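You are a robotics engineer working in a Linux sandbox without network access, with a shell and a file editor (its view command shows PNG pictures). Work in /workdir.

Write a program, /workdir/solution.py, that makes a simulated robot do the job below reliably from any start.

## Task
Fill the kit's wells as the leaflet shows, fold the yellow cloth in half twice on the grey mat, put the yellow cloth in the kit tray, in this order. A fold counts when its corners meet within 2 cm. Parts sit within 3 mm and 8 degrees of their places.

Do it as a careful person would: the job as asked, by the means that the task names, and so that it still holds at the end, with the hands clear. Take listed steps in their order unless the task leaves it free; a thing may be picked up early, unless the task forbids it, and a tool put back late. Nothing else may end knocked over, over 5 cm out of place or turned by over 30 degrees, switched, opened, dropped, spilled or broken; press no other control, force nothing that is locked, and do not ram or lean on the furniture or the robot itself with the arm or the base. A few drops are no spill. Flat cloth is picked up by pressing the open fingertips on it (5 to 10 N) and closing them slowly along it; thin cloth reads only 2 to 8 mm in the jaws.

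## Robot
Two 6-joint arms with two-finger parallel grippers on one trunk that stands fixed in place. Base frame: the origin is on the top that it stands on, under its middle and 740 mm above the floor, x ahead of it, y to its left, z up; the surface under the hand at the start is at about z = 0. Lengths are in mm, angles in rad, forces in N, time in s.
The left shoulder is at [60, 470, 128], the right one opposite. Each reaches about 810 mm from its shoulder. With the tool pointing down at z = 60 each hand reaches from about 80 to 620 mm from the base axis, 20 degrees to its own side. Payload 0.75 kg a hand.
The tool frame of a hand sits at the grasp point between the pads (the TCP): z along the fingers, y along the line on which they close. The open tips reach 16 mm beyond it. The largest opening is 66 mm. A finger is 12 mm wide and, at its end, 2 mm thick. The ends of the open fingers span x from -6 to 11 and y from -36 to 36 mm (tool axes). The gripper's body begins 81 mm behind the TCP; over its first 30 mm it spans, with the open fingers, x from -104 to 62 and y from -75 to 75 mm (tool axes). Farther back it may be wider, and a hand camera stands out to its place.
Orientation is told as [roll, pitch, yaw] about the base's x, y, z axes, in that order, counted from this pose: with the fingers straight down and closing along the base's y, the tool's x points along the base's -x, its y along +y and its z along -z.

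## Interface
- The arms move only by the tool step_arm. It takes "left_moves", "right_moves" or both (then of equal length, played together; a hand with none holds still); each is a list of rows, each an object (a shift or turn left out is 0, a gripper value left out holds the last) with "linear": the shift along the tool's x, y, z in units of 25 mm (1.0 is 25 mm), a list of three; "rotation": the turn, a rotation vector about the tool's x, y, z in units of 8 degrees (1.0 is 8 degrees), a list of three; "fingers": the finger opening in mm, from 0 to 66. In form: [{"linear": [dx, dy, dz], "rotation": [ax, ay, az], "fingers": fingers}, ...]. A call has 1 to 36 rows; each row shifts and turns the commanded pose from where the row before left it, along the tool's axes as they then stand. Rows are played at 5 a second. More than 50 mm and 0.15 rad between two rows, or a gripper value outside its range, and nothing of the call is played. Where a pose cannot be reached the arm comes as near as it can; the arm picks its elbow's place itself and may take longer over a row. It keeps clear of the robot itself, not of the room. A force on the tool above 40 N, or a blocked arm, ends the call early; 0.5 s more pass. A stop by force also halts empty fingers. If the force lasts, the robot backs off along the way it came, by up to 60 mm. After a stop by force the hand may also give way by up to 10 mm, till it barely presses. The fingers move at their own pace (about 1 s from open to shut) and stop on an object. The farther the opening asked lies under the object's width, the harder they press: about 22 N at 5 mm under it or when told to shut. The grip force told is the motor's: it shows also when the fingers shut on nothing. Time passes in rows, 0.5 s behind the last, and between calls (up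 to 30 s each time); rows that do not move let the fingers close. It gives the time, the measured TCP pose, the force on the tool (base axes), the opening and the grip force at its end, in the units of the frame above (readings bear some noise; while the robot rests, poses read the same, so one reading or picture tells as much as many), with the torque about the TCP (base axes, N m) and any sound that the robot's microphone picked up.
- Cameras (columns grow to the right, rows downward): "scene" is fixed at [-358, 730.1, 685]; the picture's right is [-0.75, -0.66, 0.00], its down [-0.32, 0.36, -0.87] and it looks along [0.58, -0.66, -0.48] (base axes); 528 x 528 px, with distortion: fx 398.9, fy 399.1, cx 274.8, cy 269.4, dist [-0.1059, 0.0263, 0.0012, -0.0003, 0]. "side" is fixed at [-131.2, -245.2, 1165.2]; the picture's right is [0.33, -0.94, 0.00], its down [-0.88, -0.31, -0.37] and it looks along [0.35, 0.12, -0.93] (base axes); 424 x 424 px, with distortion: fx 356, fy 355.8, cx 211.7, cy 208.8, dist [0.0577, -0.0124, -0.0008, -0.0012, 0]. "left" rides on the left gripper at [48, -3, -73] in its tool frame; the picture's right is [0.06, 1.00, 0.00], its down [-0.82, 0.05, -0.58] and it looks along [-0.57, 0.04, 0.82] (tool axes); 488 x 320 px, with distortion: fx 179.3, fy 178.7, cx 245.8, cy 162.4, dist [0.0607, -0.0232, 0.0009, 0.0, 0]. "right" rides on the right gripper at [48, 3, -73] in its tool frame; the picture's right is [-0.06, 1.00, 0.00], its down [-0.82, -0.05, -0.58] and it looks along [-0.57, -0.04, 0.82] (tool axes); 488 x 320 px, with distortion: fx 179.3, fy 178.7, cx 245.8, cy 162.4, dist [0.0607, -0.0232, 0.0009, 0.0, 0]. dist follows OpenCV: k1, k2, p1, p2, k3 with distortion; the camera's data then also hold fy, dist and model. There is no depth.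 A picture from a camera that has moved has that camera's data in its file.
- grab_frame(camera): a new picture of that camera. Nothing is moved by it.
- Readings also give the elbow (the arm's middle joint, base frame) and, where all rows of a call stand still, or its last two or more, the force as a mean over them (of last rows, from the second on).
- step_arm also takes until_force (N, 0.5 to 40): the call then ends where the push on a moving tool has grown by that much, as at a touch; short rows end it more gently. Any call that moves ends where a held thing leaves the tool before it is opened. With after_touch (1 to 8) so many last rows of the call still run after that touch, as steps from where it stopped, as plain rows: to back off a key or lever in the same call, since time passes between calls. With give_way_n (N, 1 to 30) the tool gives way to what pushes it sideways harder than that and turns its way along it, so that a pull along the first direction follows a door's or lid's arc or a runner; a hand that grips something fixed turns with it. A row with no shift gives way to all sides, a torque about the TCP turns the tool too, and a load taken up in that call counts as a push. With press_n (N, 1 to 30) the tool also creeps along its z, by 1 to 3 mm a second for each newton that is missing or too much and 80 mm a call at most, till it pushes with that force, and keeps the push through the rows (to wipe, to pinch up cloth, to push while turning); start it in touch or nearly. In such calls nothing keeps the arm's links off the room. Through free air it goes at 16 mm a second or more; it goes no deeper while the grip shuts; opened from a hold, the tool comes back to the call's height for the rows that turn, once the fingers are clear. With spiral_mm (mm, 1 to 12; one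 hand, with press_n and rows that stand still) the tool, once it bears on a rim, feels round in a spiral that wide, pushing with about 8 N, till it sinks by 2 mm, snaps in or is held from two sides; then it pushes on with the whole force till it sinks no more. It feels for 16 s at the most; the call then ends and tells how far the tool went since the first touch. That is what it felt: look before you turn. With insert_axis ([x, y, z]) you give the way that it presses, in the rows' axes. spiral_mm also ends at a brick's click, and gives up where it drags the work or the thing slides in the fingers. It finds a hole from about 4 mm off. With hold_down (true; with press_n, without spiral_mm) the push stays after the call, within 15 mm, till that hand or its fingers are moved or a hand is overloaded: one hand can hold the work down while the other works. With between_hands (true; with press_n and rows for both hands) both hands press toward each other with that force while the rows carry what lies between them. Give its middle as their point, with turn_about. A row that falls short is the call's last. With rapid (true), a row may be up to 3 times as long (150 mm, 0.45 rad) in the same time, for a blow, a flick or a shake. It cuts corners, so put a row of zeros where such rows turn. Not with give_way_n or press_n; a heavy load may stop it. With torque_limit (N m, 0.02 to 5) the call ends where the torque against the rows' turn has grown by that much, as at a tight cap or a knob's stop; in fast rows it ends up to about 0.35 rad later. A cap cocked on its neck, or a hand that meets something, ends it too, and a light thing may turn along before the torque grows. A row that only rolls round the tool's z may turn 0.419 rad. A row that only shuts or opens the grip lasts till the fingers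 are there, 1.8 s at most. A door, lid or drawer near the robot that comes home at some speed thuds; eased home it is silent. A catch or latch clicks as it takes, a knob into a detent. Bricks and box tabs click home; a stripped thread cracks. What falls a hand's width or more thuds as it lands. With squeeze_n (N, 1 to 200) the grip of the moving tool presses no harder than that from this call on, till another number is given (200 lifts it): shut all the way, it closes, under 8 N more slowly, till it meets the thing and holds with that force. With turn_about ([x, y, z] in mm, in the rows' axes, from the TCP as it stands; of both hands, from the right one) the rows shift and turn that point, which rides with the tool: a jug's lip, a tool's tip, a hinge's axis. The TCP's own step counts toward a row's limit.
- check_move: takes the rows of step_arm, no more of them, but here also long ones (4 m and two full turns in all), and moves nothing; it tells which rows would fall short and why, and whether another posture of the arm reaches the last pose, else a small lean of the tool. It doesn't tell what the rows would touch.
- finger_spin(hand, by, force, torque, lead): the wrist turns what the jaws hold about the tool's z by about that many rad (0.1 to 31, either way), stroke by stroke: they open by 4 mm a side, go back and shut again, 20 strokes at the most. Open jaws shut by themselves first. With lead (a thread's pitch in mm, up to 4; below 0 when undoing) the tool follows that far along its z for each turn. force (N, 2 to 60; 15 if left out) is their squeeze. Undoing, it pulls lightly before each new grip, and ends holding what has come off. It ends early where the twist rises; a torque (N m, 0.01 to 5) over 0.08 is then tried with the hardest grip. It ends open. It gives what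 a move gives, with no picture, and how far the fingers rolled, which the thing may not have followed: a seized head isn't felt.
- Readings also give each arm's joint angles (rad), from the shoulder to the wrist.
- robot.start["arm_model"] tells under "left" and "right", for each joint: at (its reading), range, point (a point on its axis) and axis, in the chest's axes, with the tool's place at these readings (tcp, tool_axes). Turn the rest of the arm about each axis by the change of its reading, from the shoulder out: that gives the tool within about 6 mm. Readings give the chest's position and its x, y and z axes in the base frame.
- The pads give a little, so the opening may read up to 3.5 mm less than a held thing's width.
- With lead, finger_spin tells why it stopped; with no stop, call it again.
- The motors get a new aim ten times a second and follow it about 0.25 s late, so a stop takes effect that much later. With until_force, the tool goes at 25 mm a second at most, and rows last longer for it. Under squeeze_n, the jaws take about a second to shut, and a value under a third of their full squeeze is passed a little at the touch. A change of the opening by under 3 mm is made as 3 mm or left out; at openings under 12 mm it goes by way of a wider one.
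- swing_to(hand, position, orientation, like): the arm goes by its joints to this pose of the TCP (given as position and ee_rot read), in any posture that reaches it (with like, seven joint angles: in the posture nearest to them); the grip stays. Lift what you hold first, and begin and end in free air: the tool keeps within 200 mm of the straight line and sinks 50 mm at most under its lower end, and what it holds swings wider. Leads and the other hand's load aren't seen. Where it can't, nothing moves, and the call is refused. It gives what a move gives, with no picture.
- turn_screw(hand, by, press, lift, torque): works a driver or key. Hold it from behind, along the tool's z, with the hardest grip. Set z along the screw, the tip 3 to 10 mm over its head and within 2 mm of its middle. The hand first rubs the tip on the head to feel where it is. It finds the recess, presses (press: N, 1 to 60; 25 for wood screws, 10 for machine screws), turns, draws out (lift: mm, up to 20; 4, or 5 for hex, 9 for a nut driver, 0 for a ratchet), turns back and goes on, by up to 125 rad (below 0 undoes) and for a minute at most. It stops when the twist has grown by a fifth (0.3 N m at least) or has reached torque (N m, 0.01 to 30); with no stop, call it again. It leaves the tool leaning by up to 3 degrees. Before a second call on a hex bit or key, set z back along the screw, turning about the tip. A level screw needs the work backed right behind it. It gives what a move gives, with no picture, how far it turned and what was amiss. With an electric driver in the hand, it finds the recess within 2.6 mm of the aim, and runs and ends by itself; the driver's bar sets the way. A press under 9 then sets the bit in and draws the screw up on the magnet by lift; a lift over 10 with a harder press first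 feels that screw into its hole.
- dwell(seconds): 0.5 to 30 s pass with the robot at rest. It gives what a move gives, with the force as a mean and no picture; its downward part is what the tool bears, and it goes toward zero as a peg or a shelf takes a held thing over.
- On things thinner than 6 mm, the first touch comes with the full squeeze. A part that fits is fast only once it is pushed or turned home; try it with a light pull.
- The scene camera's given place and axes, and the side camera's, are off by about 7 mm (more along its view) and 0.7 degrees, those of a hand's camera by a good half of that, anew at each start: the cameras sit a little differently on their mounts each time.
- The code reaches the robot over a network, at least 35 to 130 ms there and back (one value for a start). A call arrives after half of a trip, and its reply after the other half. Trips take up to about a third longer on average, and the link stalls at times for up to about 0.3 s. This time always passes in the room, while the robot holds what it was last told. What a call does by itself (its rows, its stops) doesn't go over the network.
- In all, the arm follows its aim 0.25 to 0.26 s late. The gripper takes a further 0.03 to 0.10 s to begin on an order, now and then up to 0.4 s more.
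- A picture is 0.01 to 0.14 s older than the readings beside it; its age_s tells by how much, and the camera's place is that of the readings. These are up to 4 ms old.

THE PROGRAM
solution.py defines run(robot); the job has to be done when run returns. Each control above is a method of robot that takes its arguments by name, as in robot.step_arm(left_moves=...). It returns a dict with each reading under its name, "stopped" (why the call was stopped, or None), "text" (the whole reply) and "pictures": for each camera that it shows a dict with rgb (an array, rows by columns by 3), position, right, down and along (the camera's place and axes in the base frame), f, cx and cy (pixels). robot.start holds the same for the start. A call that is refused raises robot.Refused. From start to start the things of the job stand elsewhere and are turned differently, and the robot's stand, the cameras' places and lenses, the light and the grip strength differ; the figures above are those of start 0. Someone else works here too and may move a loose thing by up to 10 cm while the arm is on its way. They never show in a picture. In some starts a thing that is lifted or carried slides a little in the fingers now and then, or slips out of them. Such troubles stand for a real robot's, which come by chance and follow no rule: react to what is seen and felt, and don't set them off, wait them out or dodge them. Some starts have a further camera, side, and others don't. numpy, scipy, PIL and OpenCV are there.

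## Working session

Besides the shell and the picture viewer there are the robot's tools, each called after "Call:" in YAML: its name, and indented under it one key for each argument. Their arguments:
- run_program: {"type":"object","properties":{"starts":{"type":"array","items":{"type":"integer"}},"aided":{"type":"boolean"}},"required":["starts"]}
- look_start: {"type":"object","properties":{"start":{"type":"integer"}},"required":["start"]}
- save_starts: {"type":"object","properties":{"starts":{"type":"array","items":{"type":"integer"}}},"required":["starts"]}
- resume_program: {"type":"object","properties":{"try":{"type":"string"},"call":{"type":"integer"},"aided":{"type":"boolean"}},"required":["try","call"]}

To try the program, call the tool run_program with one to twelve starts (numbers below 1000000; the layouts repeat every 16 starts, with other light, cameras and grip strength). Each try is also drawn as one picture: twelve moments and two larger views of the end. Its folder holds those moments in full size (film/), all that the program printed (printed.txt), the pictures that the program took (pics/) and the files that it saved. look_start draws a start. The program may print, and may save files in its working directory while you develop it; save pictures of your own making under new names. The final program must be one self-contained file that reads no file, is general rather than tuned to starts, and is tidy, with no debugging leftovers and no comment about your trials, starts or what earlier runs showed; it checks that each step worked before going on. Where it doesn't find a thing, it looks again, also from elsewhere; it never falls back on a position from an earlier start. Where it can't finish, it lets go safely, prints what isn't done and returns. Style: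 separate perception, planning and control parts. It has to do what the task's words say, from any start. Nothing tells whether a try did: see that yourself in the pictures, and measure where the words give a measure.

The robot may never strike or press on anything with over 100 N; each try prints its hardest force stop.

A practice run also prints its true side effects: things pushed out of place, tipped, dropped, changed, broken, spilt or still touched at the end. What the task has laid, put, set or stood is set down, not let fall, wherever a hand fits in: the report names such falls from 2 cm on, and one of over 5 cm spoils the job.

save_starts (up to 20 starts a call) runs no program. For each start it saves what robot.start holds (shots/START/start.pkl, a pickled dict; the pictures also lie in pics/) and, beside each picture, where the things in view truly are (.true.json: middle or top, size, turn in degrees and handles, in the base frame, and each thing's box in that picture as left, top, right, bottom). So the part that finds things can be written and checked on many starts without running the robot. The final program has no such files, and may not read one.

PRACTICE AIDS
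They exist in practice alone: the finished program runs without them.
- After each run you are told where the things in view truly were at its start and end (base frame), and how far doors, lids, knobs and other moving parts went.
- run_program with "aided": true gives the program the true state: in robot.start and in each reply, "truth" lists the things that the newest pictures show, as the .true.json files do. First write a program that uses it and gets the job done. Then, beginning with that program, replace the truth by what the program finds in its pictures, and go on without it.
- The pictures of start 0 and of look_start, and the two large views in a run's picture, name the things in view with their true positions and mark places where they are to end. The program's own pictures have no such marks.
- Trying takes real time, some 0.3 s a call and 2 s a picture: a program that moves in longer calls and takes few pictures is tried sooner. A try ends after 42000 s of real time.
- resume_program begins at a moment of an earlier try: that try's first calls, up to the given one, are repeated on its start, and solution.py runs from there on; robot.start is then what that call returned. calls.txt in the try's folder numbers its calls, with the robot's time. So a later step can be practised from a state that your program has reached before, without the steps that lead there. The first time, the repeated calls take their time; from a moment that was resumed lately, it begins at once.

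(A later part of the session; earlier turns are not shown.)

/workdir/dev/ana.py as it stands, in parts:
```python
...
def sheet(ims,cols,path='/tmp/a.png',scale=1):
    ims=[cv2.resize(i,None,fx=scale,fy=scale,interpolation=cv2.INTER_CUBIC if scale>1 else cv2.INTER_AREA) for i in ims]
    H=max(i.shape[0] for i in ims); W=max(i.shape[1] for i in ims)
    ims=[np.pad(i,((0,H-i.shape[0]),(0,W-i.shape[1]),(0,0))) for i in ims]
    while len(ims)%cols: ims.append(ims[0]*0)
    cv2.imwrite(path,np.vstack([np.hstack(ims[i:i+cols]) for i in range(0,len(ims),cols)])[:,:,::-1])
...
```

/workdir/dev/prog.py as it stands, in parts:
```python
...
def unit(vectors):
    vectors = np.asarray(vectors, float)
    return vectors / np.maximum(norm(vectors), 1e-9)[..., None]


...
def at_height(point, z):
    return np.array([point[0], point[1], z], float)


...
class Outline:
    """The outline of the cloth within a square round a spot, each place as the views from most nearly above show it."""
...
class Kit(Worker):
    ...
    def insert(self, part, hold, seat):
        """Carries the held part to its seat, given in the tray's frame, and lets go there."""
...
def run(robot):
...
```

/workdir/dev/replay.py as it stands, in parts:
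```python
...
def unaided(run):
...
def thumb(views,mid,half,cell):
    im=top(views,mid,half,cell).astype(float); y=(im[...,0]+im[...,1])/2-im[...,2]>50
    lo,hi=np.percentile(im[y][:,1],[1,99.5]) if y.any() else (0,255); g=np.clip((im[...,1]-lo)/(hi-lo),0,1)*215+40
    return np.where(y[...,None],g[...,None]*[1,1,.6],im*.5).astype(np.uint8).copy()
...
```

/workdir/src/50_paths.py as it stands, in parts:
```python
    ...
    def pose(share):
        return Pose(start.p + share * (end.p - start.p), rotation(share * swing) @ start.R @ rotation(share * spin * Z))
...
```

```bash
cd /workdir; cat src/65_grips.py src/45_find_cloth.py
```

```text
class Grips:
    """The hands as they drag, pinch, carry and release the cloth."""

    def __init__(self, driver, scene):
        self.driver, self.scene, self.hands = driver, scene, driver.hands

    def park(self, name):
        """Takes a hand out of the other's way; that one gives way first if it has to."""
        try:
            if norm(self.hands[name].goal.p - PARKS[name].p) > 30:
                self.driver.swing(self.scene, name, PARKS[name], FULL_GAP)
        except Hindered:
            for each in (OTHER[name], name):
                self.driver.swing(self.scene, each, PARKS[each], FULL_GAP)

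    def approach(self, sweeps):
        """Brings the hands above their first stops."""
        if "right" not in sweeps:
            self.park("right")
        elif norm((self.hands["left"].goal.p - sweeps["right"].poses[0].p)[:2]) < 300:
            self.park("left")
        for name in sorted(sweeps, reverse=True):
            self.driver.swing(self.scene, name, sweeps[name].poses[0].shifted(HOVER * Z), sweeps[name].gap)

    def hover(self, sweeps, height):
        goals = {name: sweep.poses[0].shifted(height * Z) for name, sweep in sweeps.items()}
        if any(norm(self.hands[name].goal.p - goal.p) > 1 for name, goal in goals.items()) and self.driver.move(goals, speed=120):
            raise Hindered("a hand met something")

    def set_down(self, sweeps, tolerance, force):
        """Presses the fingertips on the cloth with a force; with none, they just stand at their height."""
        above = {name: sweep.poses[0].shifted(12 * Z) for name, sweep in sweeps.items()}
        self.hover(sweeps, 32)
        for name in sweeps:
            self.hands[name].accept()
        if self.driver.move(above, speed=50):
            raise Hindered("a hand met something")
        self.driver.settle(above, tolerance=tolerance, tries=4, upright=0 if force else 1)
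        self.driver.move({name: sweep.poses[0] for name, sweep in sweeps.items()}, speed=25)
        LOG("touch", *[f"{name[0]} {(sweep.poses[0].inverse()(self.hands[name].pose(TIP)) - TIP) * [1, -sweep.side, -1]}" for name, sweep in sweeps.items()])
        if force:
            self.driver.press(sweeps, force)
        else:
            self.driver.settle({name: sweep.poses[0] for name, sweep in sweeps.items()}, tolerance=1.6, upright=1.6)
            LOG("stands", *[f"{name[0]} {self.hands[name].pose(TIP) - sweep.poses[0](TIP)}" for name, sweep in sweeps.items()])

    def drag(self, move):
        """Draws the cloth along under the fingertips."""
        self.set_down(move.sweeps, 3.0, move.force)
        self.driver.move({name: sweep.poses[1] for name, sweep in move.sweeps.items()}, speed=60)
        self.driver.relax()
        self.lift(move.sweeps)

    def lay(self, move):
        """Grasps the cloth, takes it through the stops and lets go."""
        if move.kind == "second fold":
            self.pinch_in_turn(move.sweeps, move.force)
        elif move.kind == "stow":
            self.clasp(move.sweeps, move.force)
        elif move.force:
            self.pinch(move.sweeps, move.force)
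        else:
            self.skim(move.sweeps, np.inf if move.kind == "peel" else 3.55)
        SNAP(move.kind + " pinch")
        self.carry(move.sweeps, slice(1, move.summit + 1))
        SNAP(move.kind + " hang")
        self.carry(move.sweeps, slice(move.summit + 1, None))
        self.driver.settle({name: sweep.poses[-1] for name, sweep in move.sweeps.items()}, tolerance=1.5, tries=2, upright=1)
        SNAP(move.kind + " land")
        self.let_go(move.sweeps, PACKET_DRAW if move.kind == "second fold" else DRAW_OFF)
        SNAP(move.kind + " left")

    def pinch(self, sweeps, force):
        """Presses the open fingertips on the cloth and shuts them along it."""
        self.set_down(sweeps, 1.0, force)
        self.driver.shut_slowly(sweeps)
        self.check_hold(sweeps)

    def skim(self, sweeps, thickest):
        """Shuts the fingers a little lower each time till they have a good hold, which so is on the top layer alone."""
        self.set_down(sweeps, 1.0, 0)
        names = list(sweeps)
        while names:
            self.driver.shut_slowly(names)
            LOG("skim", *[f"{name[0]} z {self.hands[name].pose(hand_points(8))[:, 2].min():.1f} gap {self.hands[name].gap}" for name in names])
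            names = [name for name in names if self.hands[name].gap < 1.75 and self.hands[name].goal(TIP)[2] > -2.5]
            if names:
                self.driver.grip({name: sweeps[name].gap for name in names})
                self.driver.move({name: self.hands[name].goal.shifted(-Z) for name in names}, speed=20)
        self.check_hold(sweeps)
        if max(self.hands[name].gap for name in sweeps) > thickest:
            raise Hindered("a hand has caught more than the top layer")

    def pinch_in_turn(self, sweeps, force):
        """Pinches the closed edge and draws it on, so that the table's drag arches both layers up to the open edge, and shuts on them there."""
        right, left = sweeps["right"], sweeps["left"]
        self.hover(sweeps, 45)
        self.pinch({"right": right}, force)
        raised = right.poses[0].shifted(ARCH_TOP * Z)
        self.driver.move({"right": [raised, right.poses[1]], "left": [self.hands["left"].goal, left.poses[1].shifted(40 * Z)]}, 40, {"left": ARCH_GAP})
        SNAP("tent")
        self.driver.move({"left": left.poses[1]}, speed=50)
        self.driver.settle({"left": left.poses[1]}, tolerance=1.5, tries=2, upright=1)
        SNAP("tent down")
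        self.driver.shut_slowly(["left"])
        self.check_hold(sweeps)

    def clasp(self, sweeps, force):
        """Slides the outer finger along the table under a fold that lies before the inner one, and shuts on it."""
        self.set_down(sweeps, 1.2, 0)
        self.driver.press(sweeps, force, thickness=0)
        SNAP("clasp down")
        self.driver.slide_fingers({name: sweep.side for name, sweep in sweeps.items()}, 0)
        self.driver.await_shut(sweeps)
        self.check_hold(sweeps)

    def check_hold(self, names):
        self.driver.relax()
        LOG("pinched", *[f"{name[0]} {round(self.hands[name].force[2])}N gap {self.hands[name].gap}" for name in names])
        if min(self.hands[name].gap for name in names) < 0.7:
            raise Hindered("a hand has missed the cloth")

    def carry(self, sweeps, stops):
        """Takes the hands through some of their stops together, to the end even if the cloth slips from one."""
        routes = {name: sweep.poses[stops] for name, sweep in sweeps.items()}
        for _ in range(4):
            if not self.driver.move(routes, speed=105):
                return
            passed = min(np.argmin([norm(pose.p - self.hands[name].pose.p) for pose in route]) for name, route in routes.items())
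            routes = {name: route[passed:] for name, route in routes.items()}

    def let_go(self, sweeps, draw):
        """Opens the hands a little and draws them on by some way, so that the pinched ridge leans or falls over as a fold."""
        self.driver.grip({name: self.hands[name].gap + RELEASE_GAP for name in sweeps})
        self.driver.move({name: self.hands[name].goal.shifted(3 * Z - draw * sweep.side * unit(sweep.poses[-1].R[:, 1] * [1, 1, 0]))
                          for name, sweep in sweeps.items()}, speed=60)
        self.lift(sweeps)

    def give_up(self, sweeps):
        """Smooths out what the hands have pinched, and leaves them clear of it."""
        self.driver.relax()
        holding = [name for name in sweeps if self.hands[name].holds]
        if holding:
            self.driver.slide_fingers(dict.fromkeys(holding, 0), max(sweep.gap for sweep in sweeps.values()) + 4)
        self.lift(sweeps)

    def lift(self, names):
        self.driver.move({name: self.hands[name].goal.shifted(70 * Z) for name in names}, speed=80)


# ======================================================================================
# Perception: the cloth
# ======================================================================================

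# The forms that the cloth takes in turn, and for each the least and the greatest lengths of its sides, its greatest skew in
# degrees and the greatest stray of its outline.
SHEET, STRIP, PACKET = range(3)
FORMS = {SHEET: (286, 312, 4, 10.5), STRIP: ([138, 138, 280, 280], [156, 156, 312, 312], 5, 14), PACKET: (134, 164, 4.5, 5)}


@dataclass(eq=False)
class Corner:
    """A corner of the cloth's outline: its tip, the way into it, how much it looks like one of the cloth's own, and its place on the outline."""
    tip: np.ndarray
    inward: np.ndarray
    merit: float
    place: int


class Outline:
    """The outline of the cloth within a square round a spot, each place as the views from most nearly above show it."""

    def __init__(self, views, scene, spot, half, cell, height=1.5):
        self.origin, count = at_height(spot, height) - [half, half, 0], int(2 * half / cell)
        axis = (np.arange(count) + 0.5) * cell - 0.5
        points = self.origin + np.stack(np.meshgrid(axis, axis, [0]), -1)[:, :, 0]
        values, weights = [], []
        for view in views:
            pixels, sight = view.project(points).astype(np.float32), points - view.pose.p
            values.append(cv2.remap(view.yellowness, pixels, None, cv2.INTER_LINEAR))
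            weights.append(view.lookup(view.hidden, pixels)[1] * (300 * sight[..., 2] / norm(sight) ** 2) ** 16)
        best = np.max(weights, 0)
        value = np.average(values, 0, np.array(weights) + 1e-30)
        value[(best == 0) | (abs(scene.leaflet.inverse()(points)) < LEAFLET_HALF + 9 * Z).all(-1)] = 0
        size = (int(count * cell),) * 2
        self.unseen = cv2.copyMakeBorder(cv2.resize(np.uint8(best == 0), size)[1:-1, 1:-1], 1, 1, 1, 1, cv2.BORDER_CONSTANT, value=1)
        sheen = (value > 0.18) & (abs(scene.mat.inverse()(points)) < MAT_HALF + [-8, -8, 99]).all(-1)
        value = np.maximum(value, 0.6 * cv2.erode(np.uint8(sheen), np.ones((3, 3)), iterations=int(4 / cell)))
        mask = np.uint8(cv2.resize(value.astype(np.float32), size, interpolation=cv2.INTER_CUBIC) > 0.45)
        contours = cv2.findContours(mask, cv2.RETR_EXTERNAL, cv2.CHAIN_APPROX_NONE)[0]
        contour = max(contours, key=cv2.contourArea, default=np.zeros((1, 1, 2), np.int32))
        self.area = cv2.contourArea(contour)
        self.mask = cv2.drawContours(np.zeros_like(mask), [contour], 0, 1, -1)
        self.centre = self.origin * [1, 1, 0] + np.r_[np.argwhere(self.mask).mean(0)[::-1], 0]
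        self.points = self.origin * [1, 1, 0] + self.evened(contour[::-1, 0])
        self.sure = self.at(cv2.dilate(self.unseen, np.ones((7, 7))), self.points) == 0

    @staticmethod
    def evened(contour):
        """Points 1 mm apart on a closed line of cells."""
        line = gaussian_filter1d(contour.astype(float), 1, axis=0, mode="wrap")
        line = np.r_[line, line[:1]]
        run = np.r_[0, np.cumsum(norm(np.diff(line, axis=0)))]
        steps = np.arange(0, max(run[-1], 1))
        return np.c_[np.interp(steps, run, line[:, 0]), np.interp(steps, run, line[:, 1]), 0 * steps]

    def at(self, image, points):
        cells = np.clip(np.rint(points - self.origin).astype(int), 0, len(image) - 1)
        return image[cells[..., 1], cells[..., 0]]

    def along(self, place, steps):
        return self.points[(place + np.asarray(steps)) % len(self.points)]

    def corners(self):
        """The outline's outward corners, anticlockwise: the sharp ones, and those whose tip is tucked in."""
        places, found = np.arange(len(self.points)), []
        for step, corner_at in ((12, self.sharp_corner), (40, self.blunt_corner)):
            ahead, behind = (unit(self.along(places, sign * step) - self.points) for sign in (1, -1))
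            opening = np.arctan2(np.cross(ahead, behind)[:, 2], (ahead * behind).sum(1)) % (2 * np.pi)
            sharpest = (opening == minimum_filter1d(opening, 7 + 2 * step, mode="wrap")) & (opening < 150 * DEG)
            found += map(corner_at, np.flatnonzero(sharpest & minimum_filter1d(self.sure, 31, mode="wrap")))
        kept = []
        for corner in sorted(found, key=lambda corner: -corner.merit):
            if all(norm(self.points[corner.place] - self.points[other.place]) > 28 for other in kept):
                kept.append(corner)
        return sorted(kept, key=lambda corner: corner.place)

    def outer_corners(self):
        """Four different corners that lie far out along the diagonals, anticlockwise from the near right one; the cloth's own go first."""
        ways = heading((np.arange(4) - 1.5) * np.pi / 2)
        corners = self.corners() + [self.sharp_corner(place) for place in (self.points @ ways.T).argmax(0)]
        tips = np.array([corner.tip for corner in corners])
        merits = tips @ ways.T + [[50 * corner.merit] for corner in corners]
        fours = itertools.product(*np.argsort(-merits, 0)[:5].T)
        return [corners[index] for index in max(fours, key=lambda four: merits[four, range(4)].sum() - 1e3 * (pdist(tips[list(four)]) < 30).sum())]

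    def arms_at(self, place, first, last):
        """The outline's two stretches on either side of a place: their middles and ways, the angle between them and how crooked they are."""
        arms = np.array([self.along(place, sign * np.arange(first, last)) for sign in (1, -1)])
        half = (last - first) // 2
        middles, ways = arms.mean(1), unit(arms[:, half:].mean(1) - arms[:, :half].mean(1))
        angle = np.arctan2(np.cross(*ways)[2], ways[0] @ ways[1]) % (2 * np.pi)
        return middles, ways, angle, abs(np.cross(arms - middles[:, None], ways[:, None])[..., 2]).mean()

    def sharp_corner(self, place):
        middles, ways, angle, crooked = self.arms_at(place, 4, 27)
        blunt = abs(np.cross(self.points[place] - middles, ways)[:, 2]).mean()
        merit = np.exp(-((angle - 88 * DEG) / (30 * DEG)) ** 2 - (crooked / 0.8) ** 2 - (blunt / 3.5) ** 2)
        return Corner(self.points[place], unit(ways.sum(0)), merit, place)

    def blunt_corner(self, place):
        middles, ways, angle, crooked = self.arms_at(place, 30, 90)
        if abs(angle - 88 * DEG) > 45 * DEG:
            return self.sharp_corner(place)
        tip = middles[0] + ways[0] * np.cross(middles[1] - middles[0], ways[1])[2] / np.sin(angle)
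        merit = 0.6 * np.exp(-((angle - 85 * DEG) / (30 * DEG)) ** 2 - (crooked / 2) ** 2 - (norm(self.points - tip).min() / 25) ** 2)
        return Corner(tip, unit(ways.sum(0)), merit, place) if merit > 0.1 else self.sharp_corner(place)

    def edge(self, first, second):
        """The outline from one corner on to another."""
        return np.r_[[first.tip], self.along(first.place, np.arange(30, (second.place - first.place) % len(self.points) - 29)), [second.tip]]

    def foothold(self, tip, inner, gap):
        """The place nearest to a corner at which both fingertips, open by gap along inner, stand on the cloth; None if there is none."""
        axes = np.array([inner, np.cross(Z, inner)])
        steps = grid(np.arange(10, 75, 1.5), np.arange(-54, 55, 1.5))
        feet = np.r_[[(-gap / 2 - 7, 0)], grid([-gap / 2, gap / 2], [-13, 13])] @ axes
        steps = steps[self.at(self.mask, tip + steps[:, None] @ axes + feet).all(1)]
        return tip + steps[(abs(steps) @ [2.5, 1]).argmin()] @ axes if len(steps) else None

    def side_line(self, start, end):
        """The straight line, in homogeneous form, that fits the outline between two of its corners."""
        x, y, _ = placed(*start[:2], bearing(end - start)).inverse()(self.points).T
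        near = self.points[(abs(y) < 25) & (x > 15) & (x < norm(end - start) - 15)]
        along_x, along_y, x, y = cv2.fitLine(np.float32(np.r_[near, [start, end]][:, :2]), cv2.DIST_HUBER, 0, 0.01, 0.001).ravel().astype(float)
        return np.cross([x, y, 1], [along_x, along_y, 0])

    def quad(self, way):
        """The points in which the lines of the four sides meet, anticlockwise, the first side running most nearly in this way."""
        turn = cv2.minAreaRect(self.points[:, :2].astype(np.float32))[2] * DEG
        tips = self.points[(self.points @ heading(turn + (np.arange(4) + 0.5) * np.pi / 2).T).argmax(0)]
        lines = np.array([self.side_line(*ends) for ends in zip(tips, np.roll(tips, -1, 0))])
        meets = np.cross(np.roll(lines, 1, 0), lines)
        tips = np.nan_to_num(meets / (meets[:, 2:] + 1e-9)) * [1, 1, 0]
        return np.roll(tips, -(unit(np.roll(tips, -1, 0) - tips) @ way).argmax(), 0)

    def long_way(self, toward):
        """The way in which the quad's longer sides run, the one of the two that leads more toward another."""
        tips = self.quad(X)
        along = unit(max(tips[[1, 2]].sum(0) - tips[[0, 3]].sum(0), tips[[2, 3]].sum(0) - tips[[0, 1]].sum(0), key=norm))
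        return along * np.sign(along @ toward)

    def shape(self):
        """The lengths of the quad's sides from the shortest up, how far its corners are from square, and how far the outline strays from it."""
        tips = self.quad(X)
        sides = np.roll(tips, -1, 0) - tips
        beyond = np.cross(self.points[:, None] - tips, unit(sides))[..., 2]
        return np.sort(norm(sides)), np.arcsin(abs((unit(sides) * np.roll(unit(sides), 1, 0)).sum(1)).max()), abs(beyond.max(1)).max()

    def has_form(self, form, slack=0.0):
        """Whether the outline is that of the cloth lying in this form, to within some slack."""
        sides, skew, stray = self.shape()
        least, most, most_skew, most_stray = FORMS[form]
        return (sides > np.subtract(least, slack)).all() and (sides < most).all() and skew < (most_skew + slack / 4) * DEG and stray < most_stray + slack

    def lies_in_bay(self, tray):
        x, y, _ = tray.inverse()(self.points).T
        return -TRAY_RIM[0] < x.min() and x.max() < FOAM_FRONT + 8 and abs(y).max() < TRAY_RIM[1]

    def has_moved(self, view):
        """Whether a view shows bare table well inside the outline."""
        inside = np.argwhere(cv2.erode(self.mask, np.ones((21, 21)))[::4, ::4])[:, ::-1] * 4
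        values, seen = view.lookup(view.yellowness, view.project(self.origin + np.c_[inside, np.zeros(len(inside))]))
        LOG("bare", seen.sum(), (values[seen] < 0.12).sum())
        return (values[seen] < 0.12).sum() > 25 + 0.03 * seen.sum()
```

```bash
cd /workdir; cat dev/orth.py | head -40; cat > /tmp/cu.py <<'E'
import sys; sys.path.insert(0,'/workdir/dev')
from replay import *
def closeups(run,ks,way):
    arms,sc,views,looks=unaided(run); ims=[];labels=[]
    for k in ks:
        L=looks[k]; spot=np.mean([v.pose.p for v in L],0); o=Outline(L,sc,at_height(spot,0),400,2)
        p=o.points[(o.points@np.array(way)).argmax()]-20*unit(np.array(way))
        ims.append(thumb(L,at_height(p,1),70,0.5)); labels.append(f'{run[-3:]}:{k}')
    return ims,labels
a,b=closeups('061_start256',[20,21,22,23,24,25,26,30,33,47],[1,-1,0.])
c,d=closeups('061_start251',[7,8,11,12,13,14,23,35,39,50],[-1,-1,0.])
sheet(a+c,5,labels=b+d)
E
python3 /tmp/cu.py
```

```text
import sys; sys.path.insert(0,'/workdir/dev')
from an import *
def top(views,mid,half,cell,z=4):
    ax=np.arange(half,-half,-cell); G=grid(mid[0]+ax,mid[1]+ax,[z]); acc=np.zeros((len(G),3)); W=np.zeros(len(G))
    for v in views:
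        px=v.project(G); c,seen=v.lookup(v.rgb,px); d=G-v.pose.p
        w=seen*(abs(d[:,2])/norm(d)**2*400)**30; acc+=c*w[:,None]; W+=w
    return (acc/np.maximum(W,1e-60)[:,None]).reshape(len(ax),len(ax),3).astype(np.uint8).copy()
def tops(run,pat,half=175,cell=1.0):
    L,sc,vs=calibrated(run); off=L['keep']['off']
    for tag,a,b in L['keep'].get('looks',[]):
        if __import__('re').search(pat,tag):
            t=L['calls'][b-1]['truth']['yellow cloth']; C=off(np.array(t['own_corners'])); mid=off(np.array(t['centre']))
            im=top([v for v in vs if a<=v.index<b],mid,half,cell)
            for k,c in enumerate(C):
                p=((mid+half-c)[[1,0]]/cell).astype(int); cv2.circle(im,tuple(p),3,(255,0,0),1); cv2.putText(im,f'{k}:{c[2]:.0f}',tuple(p+[5,5]),0,0.36,(200,0,0),1)
            yield im,f"{run[9:]} {tag} {b} {t['lies_open']} t{t['top_z']:.0f}"
if __name__=='__main__':
    r=[x for run in sys.argv[5:] for x in tops(run,sys.argv[1],float(sys.argv[3]),float(sys.argv[4]))]
    sheet([x[0] for x in r],int(sys.argv[2]),labels=[x[1] for x in r])
```

View /tmp/s.png

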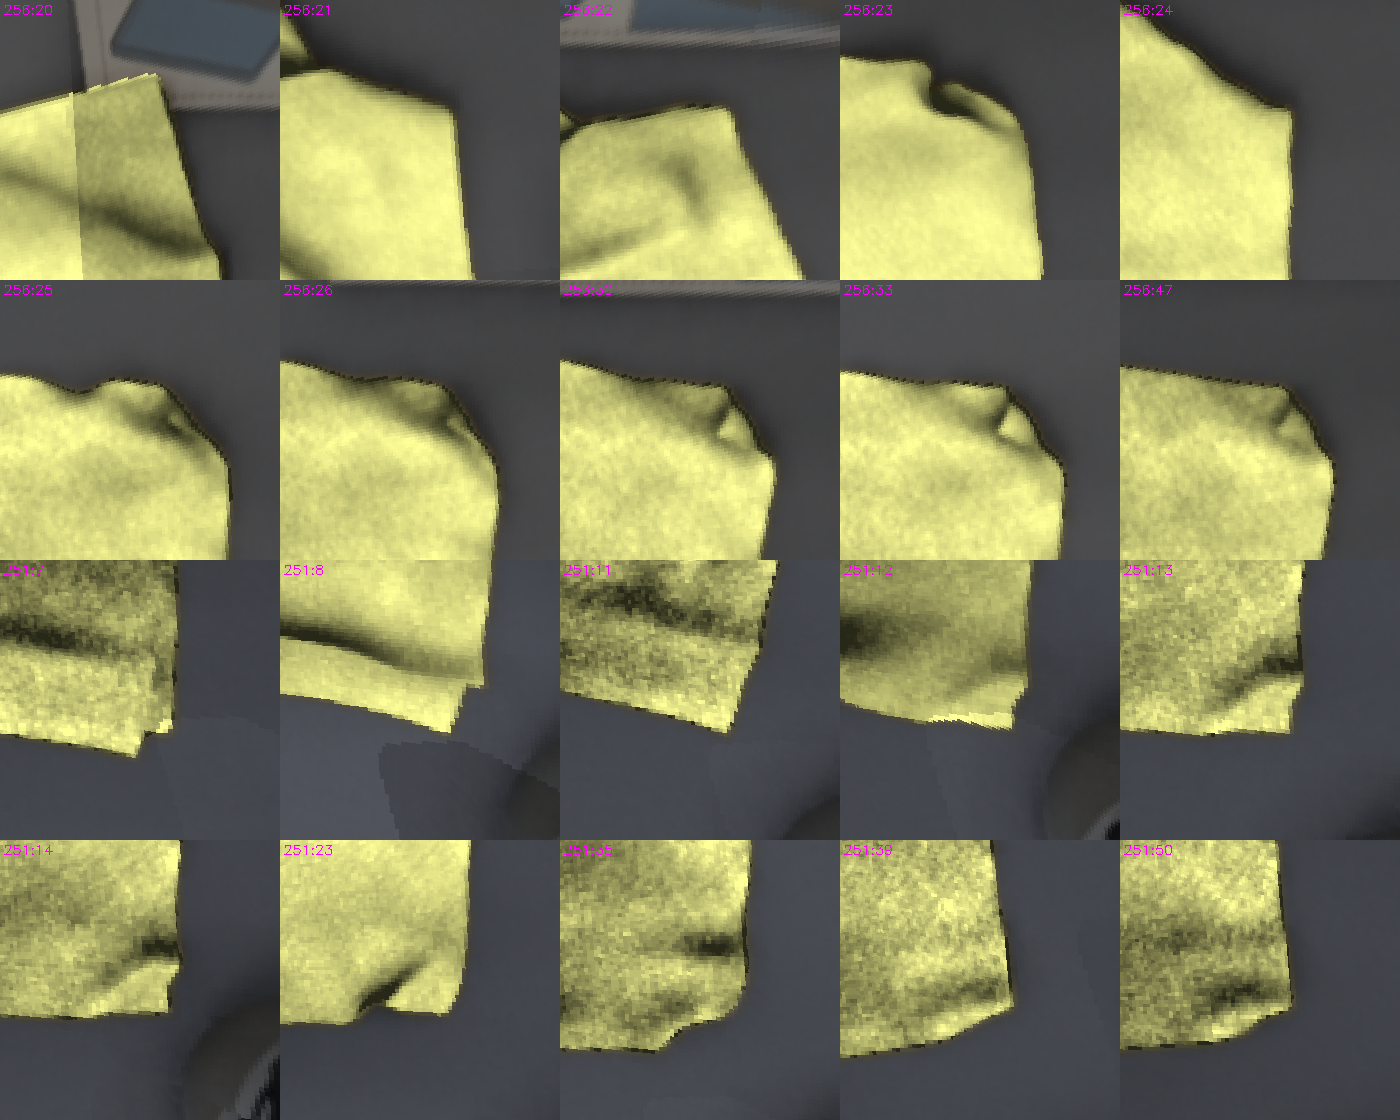

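```bash
cd /workdir; cat > /tmp/cu2.py <<'E'
import sys; sys.path.insert(0,'/workdir/dev')
from replay import *
ims=[];labels=[]
for n,ks in ((251,[4,16,25,41,42,52]),(260,[4]),(259,[7]),(254,[5]),(256,[6,7,14,35]),(257,[7,17]),(250,[8,9]),(252,[8]),(253,[7]),(258,[14])):
    arms,sc,views,looks=unaided(f'061_start{n}')
    for k in ks:
        L=looks[k]; spot=np.mean([v.pose.p for v in L],0); o=Outline(L,sc,at_height(spot,0),400,2)
        ims.append(thumb(L,at_height(o.centre,1),135,0.9)); labels.append(f'{n}:{k}')
sheet(ims,5,labels=labels)
E
python3 /tmp/cu2.py; cat dev/an.py; ls dev runs | tr '\n' ' ' | cut -c1-3000
```

```text
import sys,pickle,glob
sys.path.insert(0,'/workdir/dev')
import numpy as np, cv2
from prog import *
import prog as P
np.set_printoptions(precision=1,suppress=True,linewidth=200)
def load(run):
    f=open(glob.glob(f'/workdir/runs/{run}*/log.pkl')[0] if 'start' not in run else f'/workdir/runs/{run}/log.pkl','rb'); L=dict(calls=[])
    while True:
        try: x=pickle.load(f)
        except (EOFError,pickle.UnpicklingError): break
        L.update(x) if 'keep' in x else L['calls'].append(x)
    if 'first' in L.get('keep',{}): L['calls'][0]=L['keep']['first']
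    return L
def sheet(ims,cols,path='/tmp/s.png',scale=1,labels=None):
    ims=[np.clip(i,0,255).astype(np.uint8) for i in ims]
    ims=[np.dstack([i]*3) if i.ndim==2 else i for i in ims]
    if scale!=1: ims=[cv2.resize(i,None,fx=scale,fy=scale,interpolation=cv2.INTER_CUBIC if scale>1 else cv2.INTER_AREA) for i in ims]
    h=max(i.shape[0] for i in ims); w=max(i.shape[1] for i in ims); rows=-(-len(ims)//cols)
    S=np.zeros((rows*h,cols*w,3),np.uint8)
    for k,i in enumerate(ims):
        i=i.copy()
        if labels: cv2.putText(i,str(labels[k]),(3,14),0,0.45,(255,0,255),1)
        S[k//cols*h:k//cols*h+i.shape[0],k%cols*w:k%cols*w+i.shape[1]]=i
    cv2.imwrite(path,S[...,::-1])
def dots(im,px,col=(255,0,0),s=1,r=1):
    for p in np.reshape(px,(-1,2)):
        if abs(p).max()<5000: cv2.circle(im,tuple(int(round(v*16)) for v in ((p+.5)*s-.5)),int(r*16),col,-1,cv2.LINE_AA,4)
def big(v,s): return cv2.resize(np.clip(v.rgb,0,255).astype(np.uint8),None,fx=s,fy=s,interpolation=cv2.INTER_CUBIC)
def grabs(L,cam=None):
    return [(i,c) for i,c in enumerate(L['calls']) if c['name']=='grab_frame' and (cam is None or c['kw']['camera']==cam)]
def rebuild(L,upto=None):
    """driver + hand views from a log"""
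    class R: start=L['calls'][0]['reply']
    d=Driver(R()); views=[]; mounts={'left':[],'right':[]}
    for i,c in enumerate(L['calls'][:upto]):
        if c['name']=='grab_frame':
            cam=c['kw']['camera']; v=View(c['reply']['pictures'][cam]); v.index=i; v.truth=c['truth']
            if cam in d.hands:
                h=d.hands[cam]; v.hand=cam; v.gap=h.gap; mounts[cam].append(h.read.inverse()*v.read_pose); views.append(v)
        elif 'left_position' in c['reply']: d.take(c['reply'])
    for n,a in d.arms.items():
        if mounts[n]: a.mount=Pose(np.mean([m.p for m in mounts[n]],0),Rotation.from_matrix([m.R for m in mounts[n]]).mean().as_matrix())
    for v in views: a=d.arms[v.hand]; v.joints=a.read_joints(v.read_pose*a.mount.inverse())
    return d,views
def calibrated(run):
    """log, scene, all hand views with calibrated poses"""
    L=load(run); d,views=rebuild(L); arms=L['keep']['arms']
    for v in views:
        a=arms[v.hand]; v.joints=a.read_joints(v.read_pose*a.mount.inverse()); v.pose=a.true_pose(v.joints)*a.true_mount(); v.hide_fingers(a.true_mount())
    return L,L['keep']['scene'],views
dev: __pycache__ ab.py accept.py aim2.py an.py ana.py bench.py build.py calall.py calls.py calstat.py catch.py cl.py clasp_an.py drops.py dry.py dryjob.py drykit.py e2.py ed.py errfit.py f2.py f2arch.py f2c.py f2layers.py f2met.py f2reg.py f2seq.py f2tab.py final.py fingerfit.py fr.py gaps.py getsurv.py harness.py job.py kindidx.py lib.py logs.sh mock.py moved.py offs.py opts.py orth.py outl.py packets.py peek.py peek2.py peek3.py pinches.py plans.py post.py proffit.py prog.py pulls.py relooks.py replay.py ridge.py scenes.pkl scn.py sheet.py show.py snaps.py stiff.py story.py stowseq.py trayba.py trayfit.py zoom.py  runs: 003_start1 004_start1 004_start2 004_start3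 004_start5 004_start6 004_start9 005_start1 005_start2 005_start3 006_start11 006_start6 007_start13 007_start2 007_start6 007_start8 007_start9 008_start2 009_start13 009_start2 009_start6 009_start8 010_start0 010_start1 010_start3 010_start4 010_start6 010_start8 011_start0 011_start10 011_start12 011_start3 011_start4 011_start5 011_start7 011_start9 012_start0 012_start1 012_start10 012_start11 012_start2 012_start3 012_start4 012_start5 012_start6 012_start7 012_start8 012_start9 013_start16 013_start17 013_start18 013_start19 013_start20 013_start21 013_start22 013_start23 013_start24 014_start20 015_start20 016_start20 017_start20 018_start32 018_start33 018_start34 018_start35 018_start36 018_start37 018_start38 018_start39 018_start40 018_start41 018_start42 018_start43 019_start32 019_start33 019_start34 019_start35 019_start36 019_start37 019_start38 019_start39 019_start40 019_start41 019_start42 019_start43 020_start20 021_start20 022_start20 023_start20 024_start44 024_start45 024_start46 024_start47 024_start48 024_start49 024_start50 024_start51 024_start52 024_start53 024_start54 024_start55 025_start56 025_start57 025_start58 025_start59 025_start60 025_start61 025_start62 025_start63 025_start64 026_start20 027_start21 028_start62 029_start62 030_start62 031_start62 032_start65 032_start66 032_start67 032_start68 032_start69 032_start70 032_start71 032_start72 032_start73 033_start74 033_start75 033_start76 033_start77 033_start78 033_start79 033_start80 033_start81 033_start82 033_start83 033_start84 034_start85 034_start86 034_start87 034_start88 034_start89 034_start90 034_start91 034_start92 034_start93 034_start94 034_start95 035_start100 035_start101 035_start102 035_start103 035_start104 035_start105 035_start106 035_start96 035_start97 035_start98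 035_start99 036_start107 036_start108 036_start109 036_start110 036_start111 036_start112 036_start113 036_start114 036_start115 036_start116 036_start117 037_start118 037_start119 037_start120 037_start121 037_start122 037_start123 037_start124 037_start125 037_start126 037_start127 037_start128 038_start129 038_start130 038_start131 038_start132 038_start133 038_start134 038_start135 038_start136 038_start137 038_start138 038_start139 039_start140 039_start141 039_start142 039_start143 039_start144 039_start145 0
```

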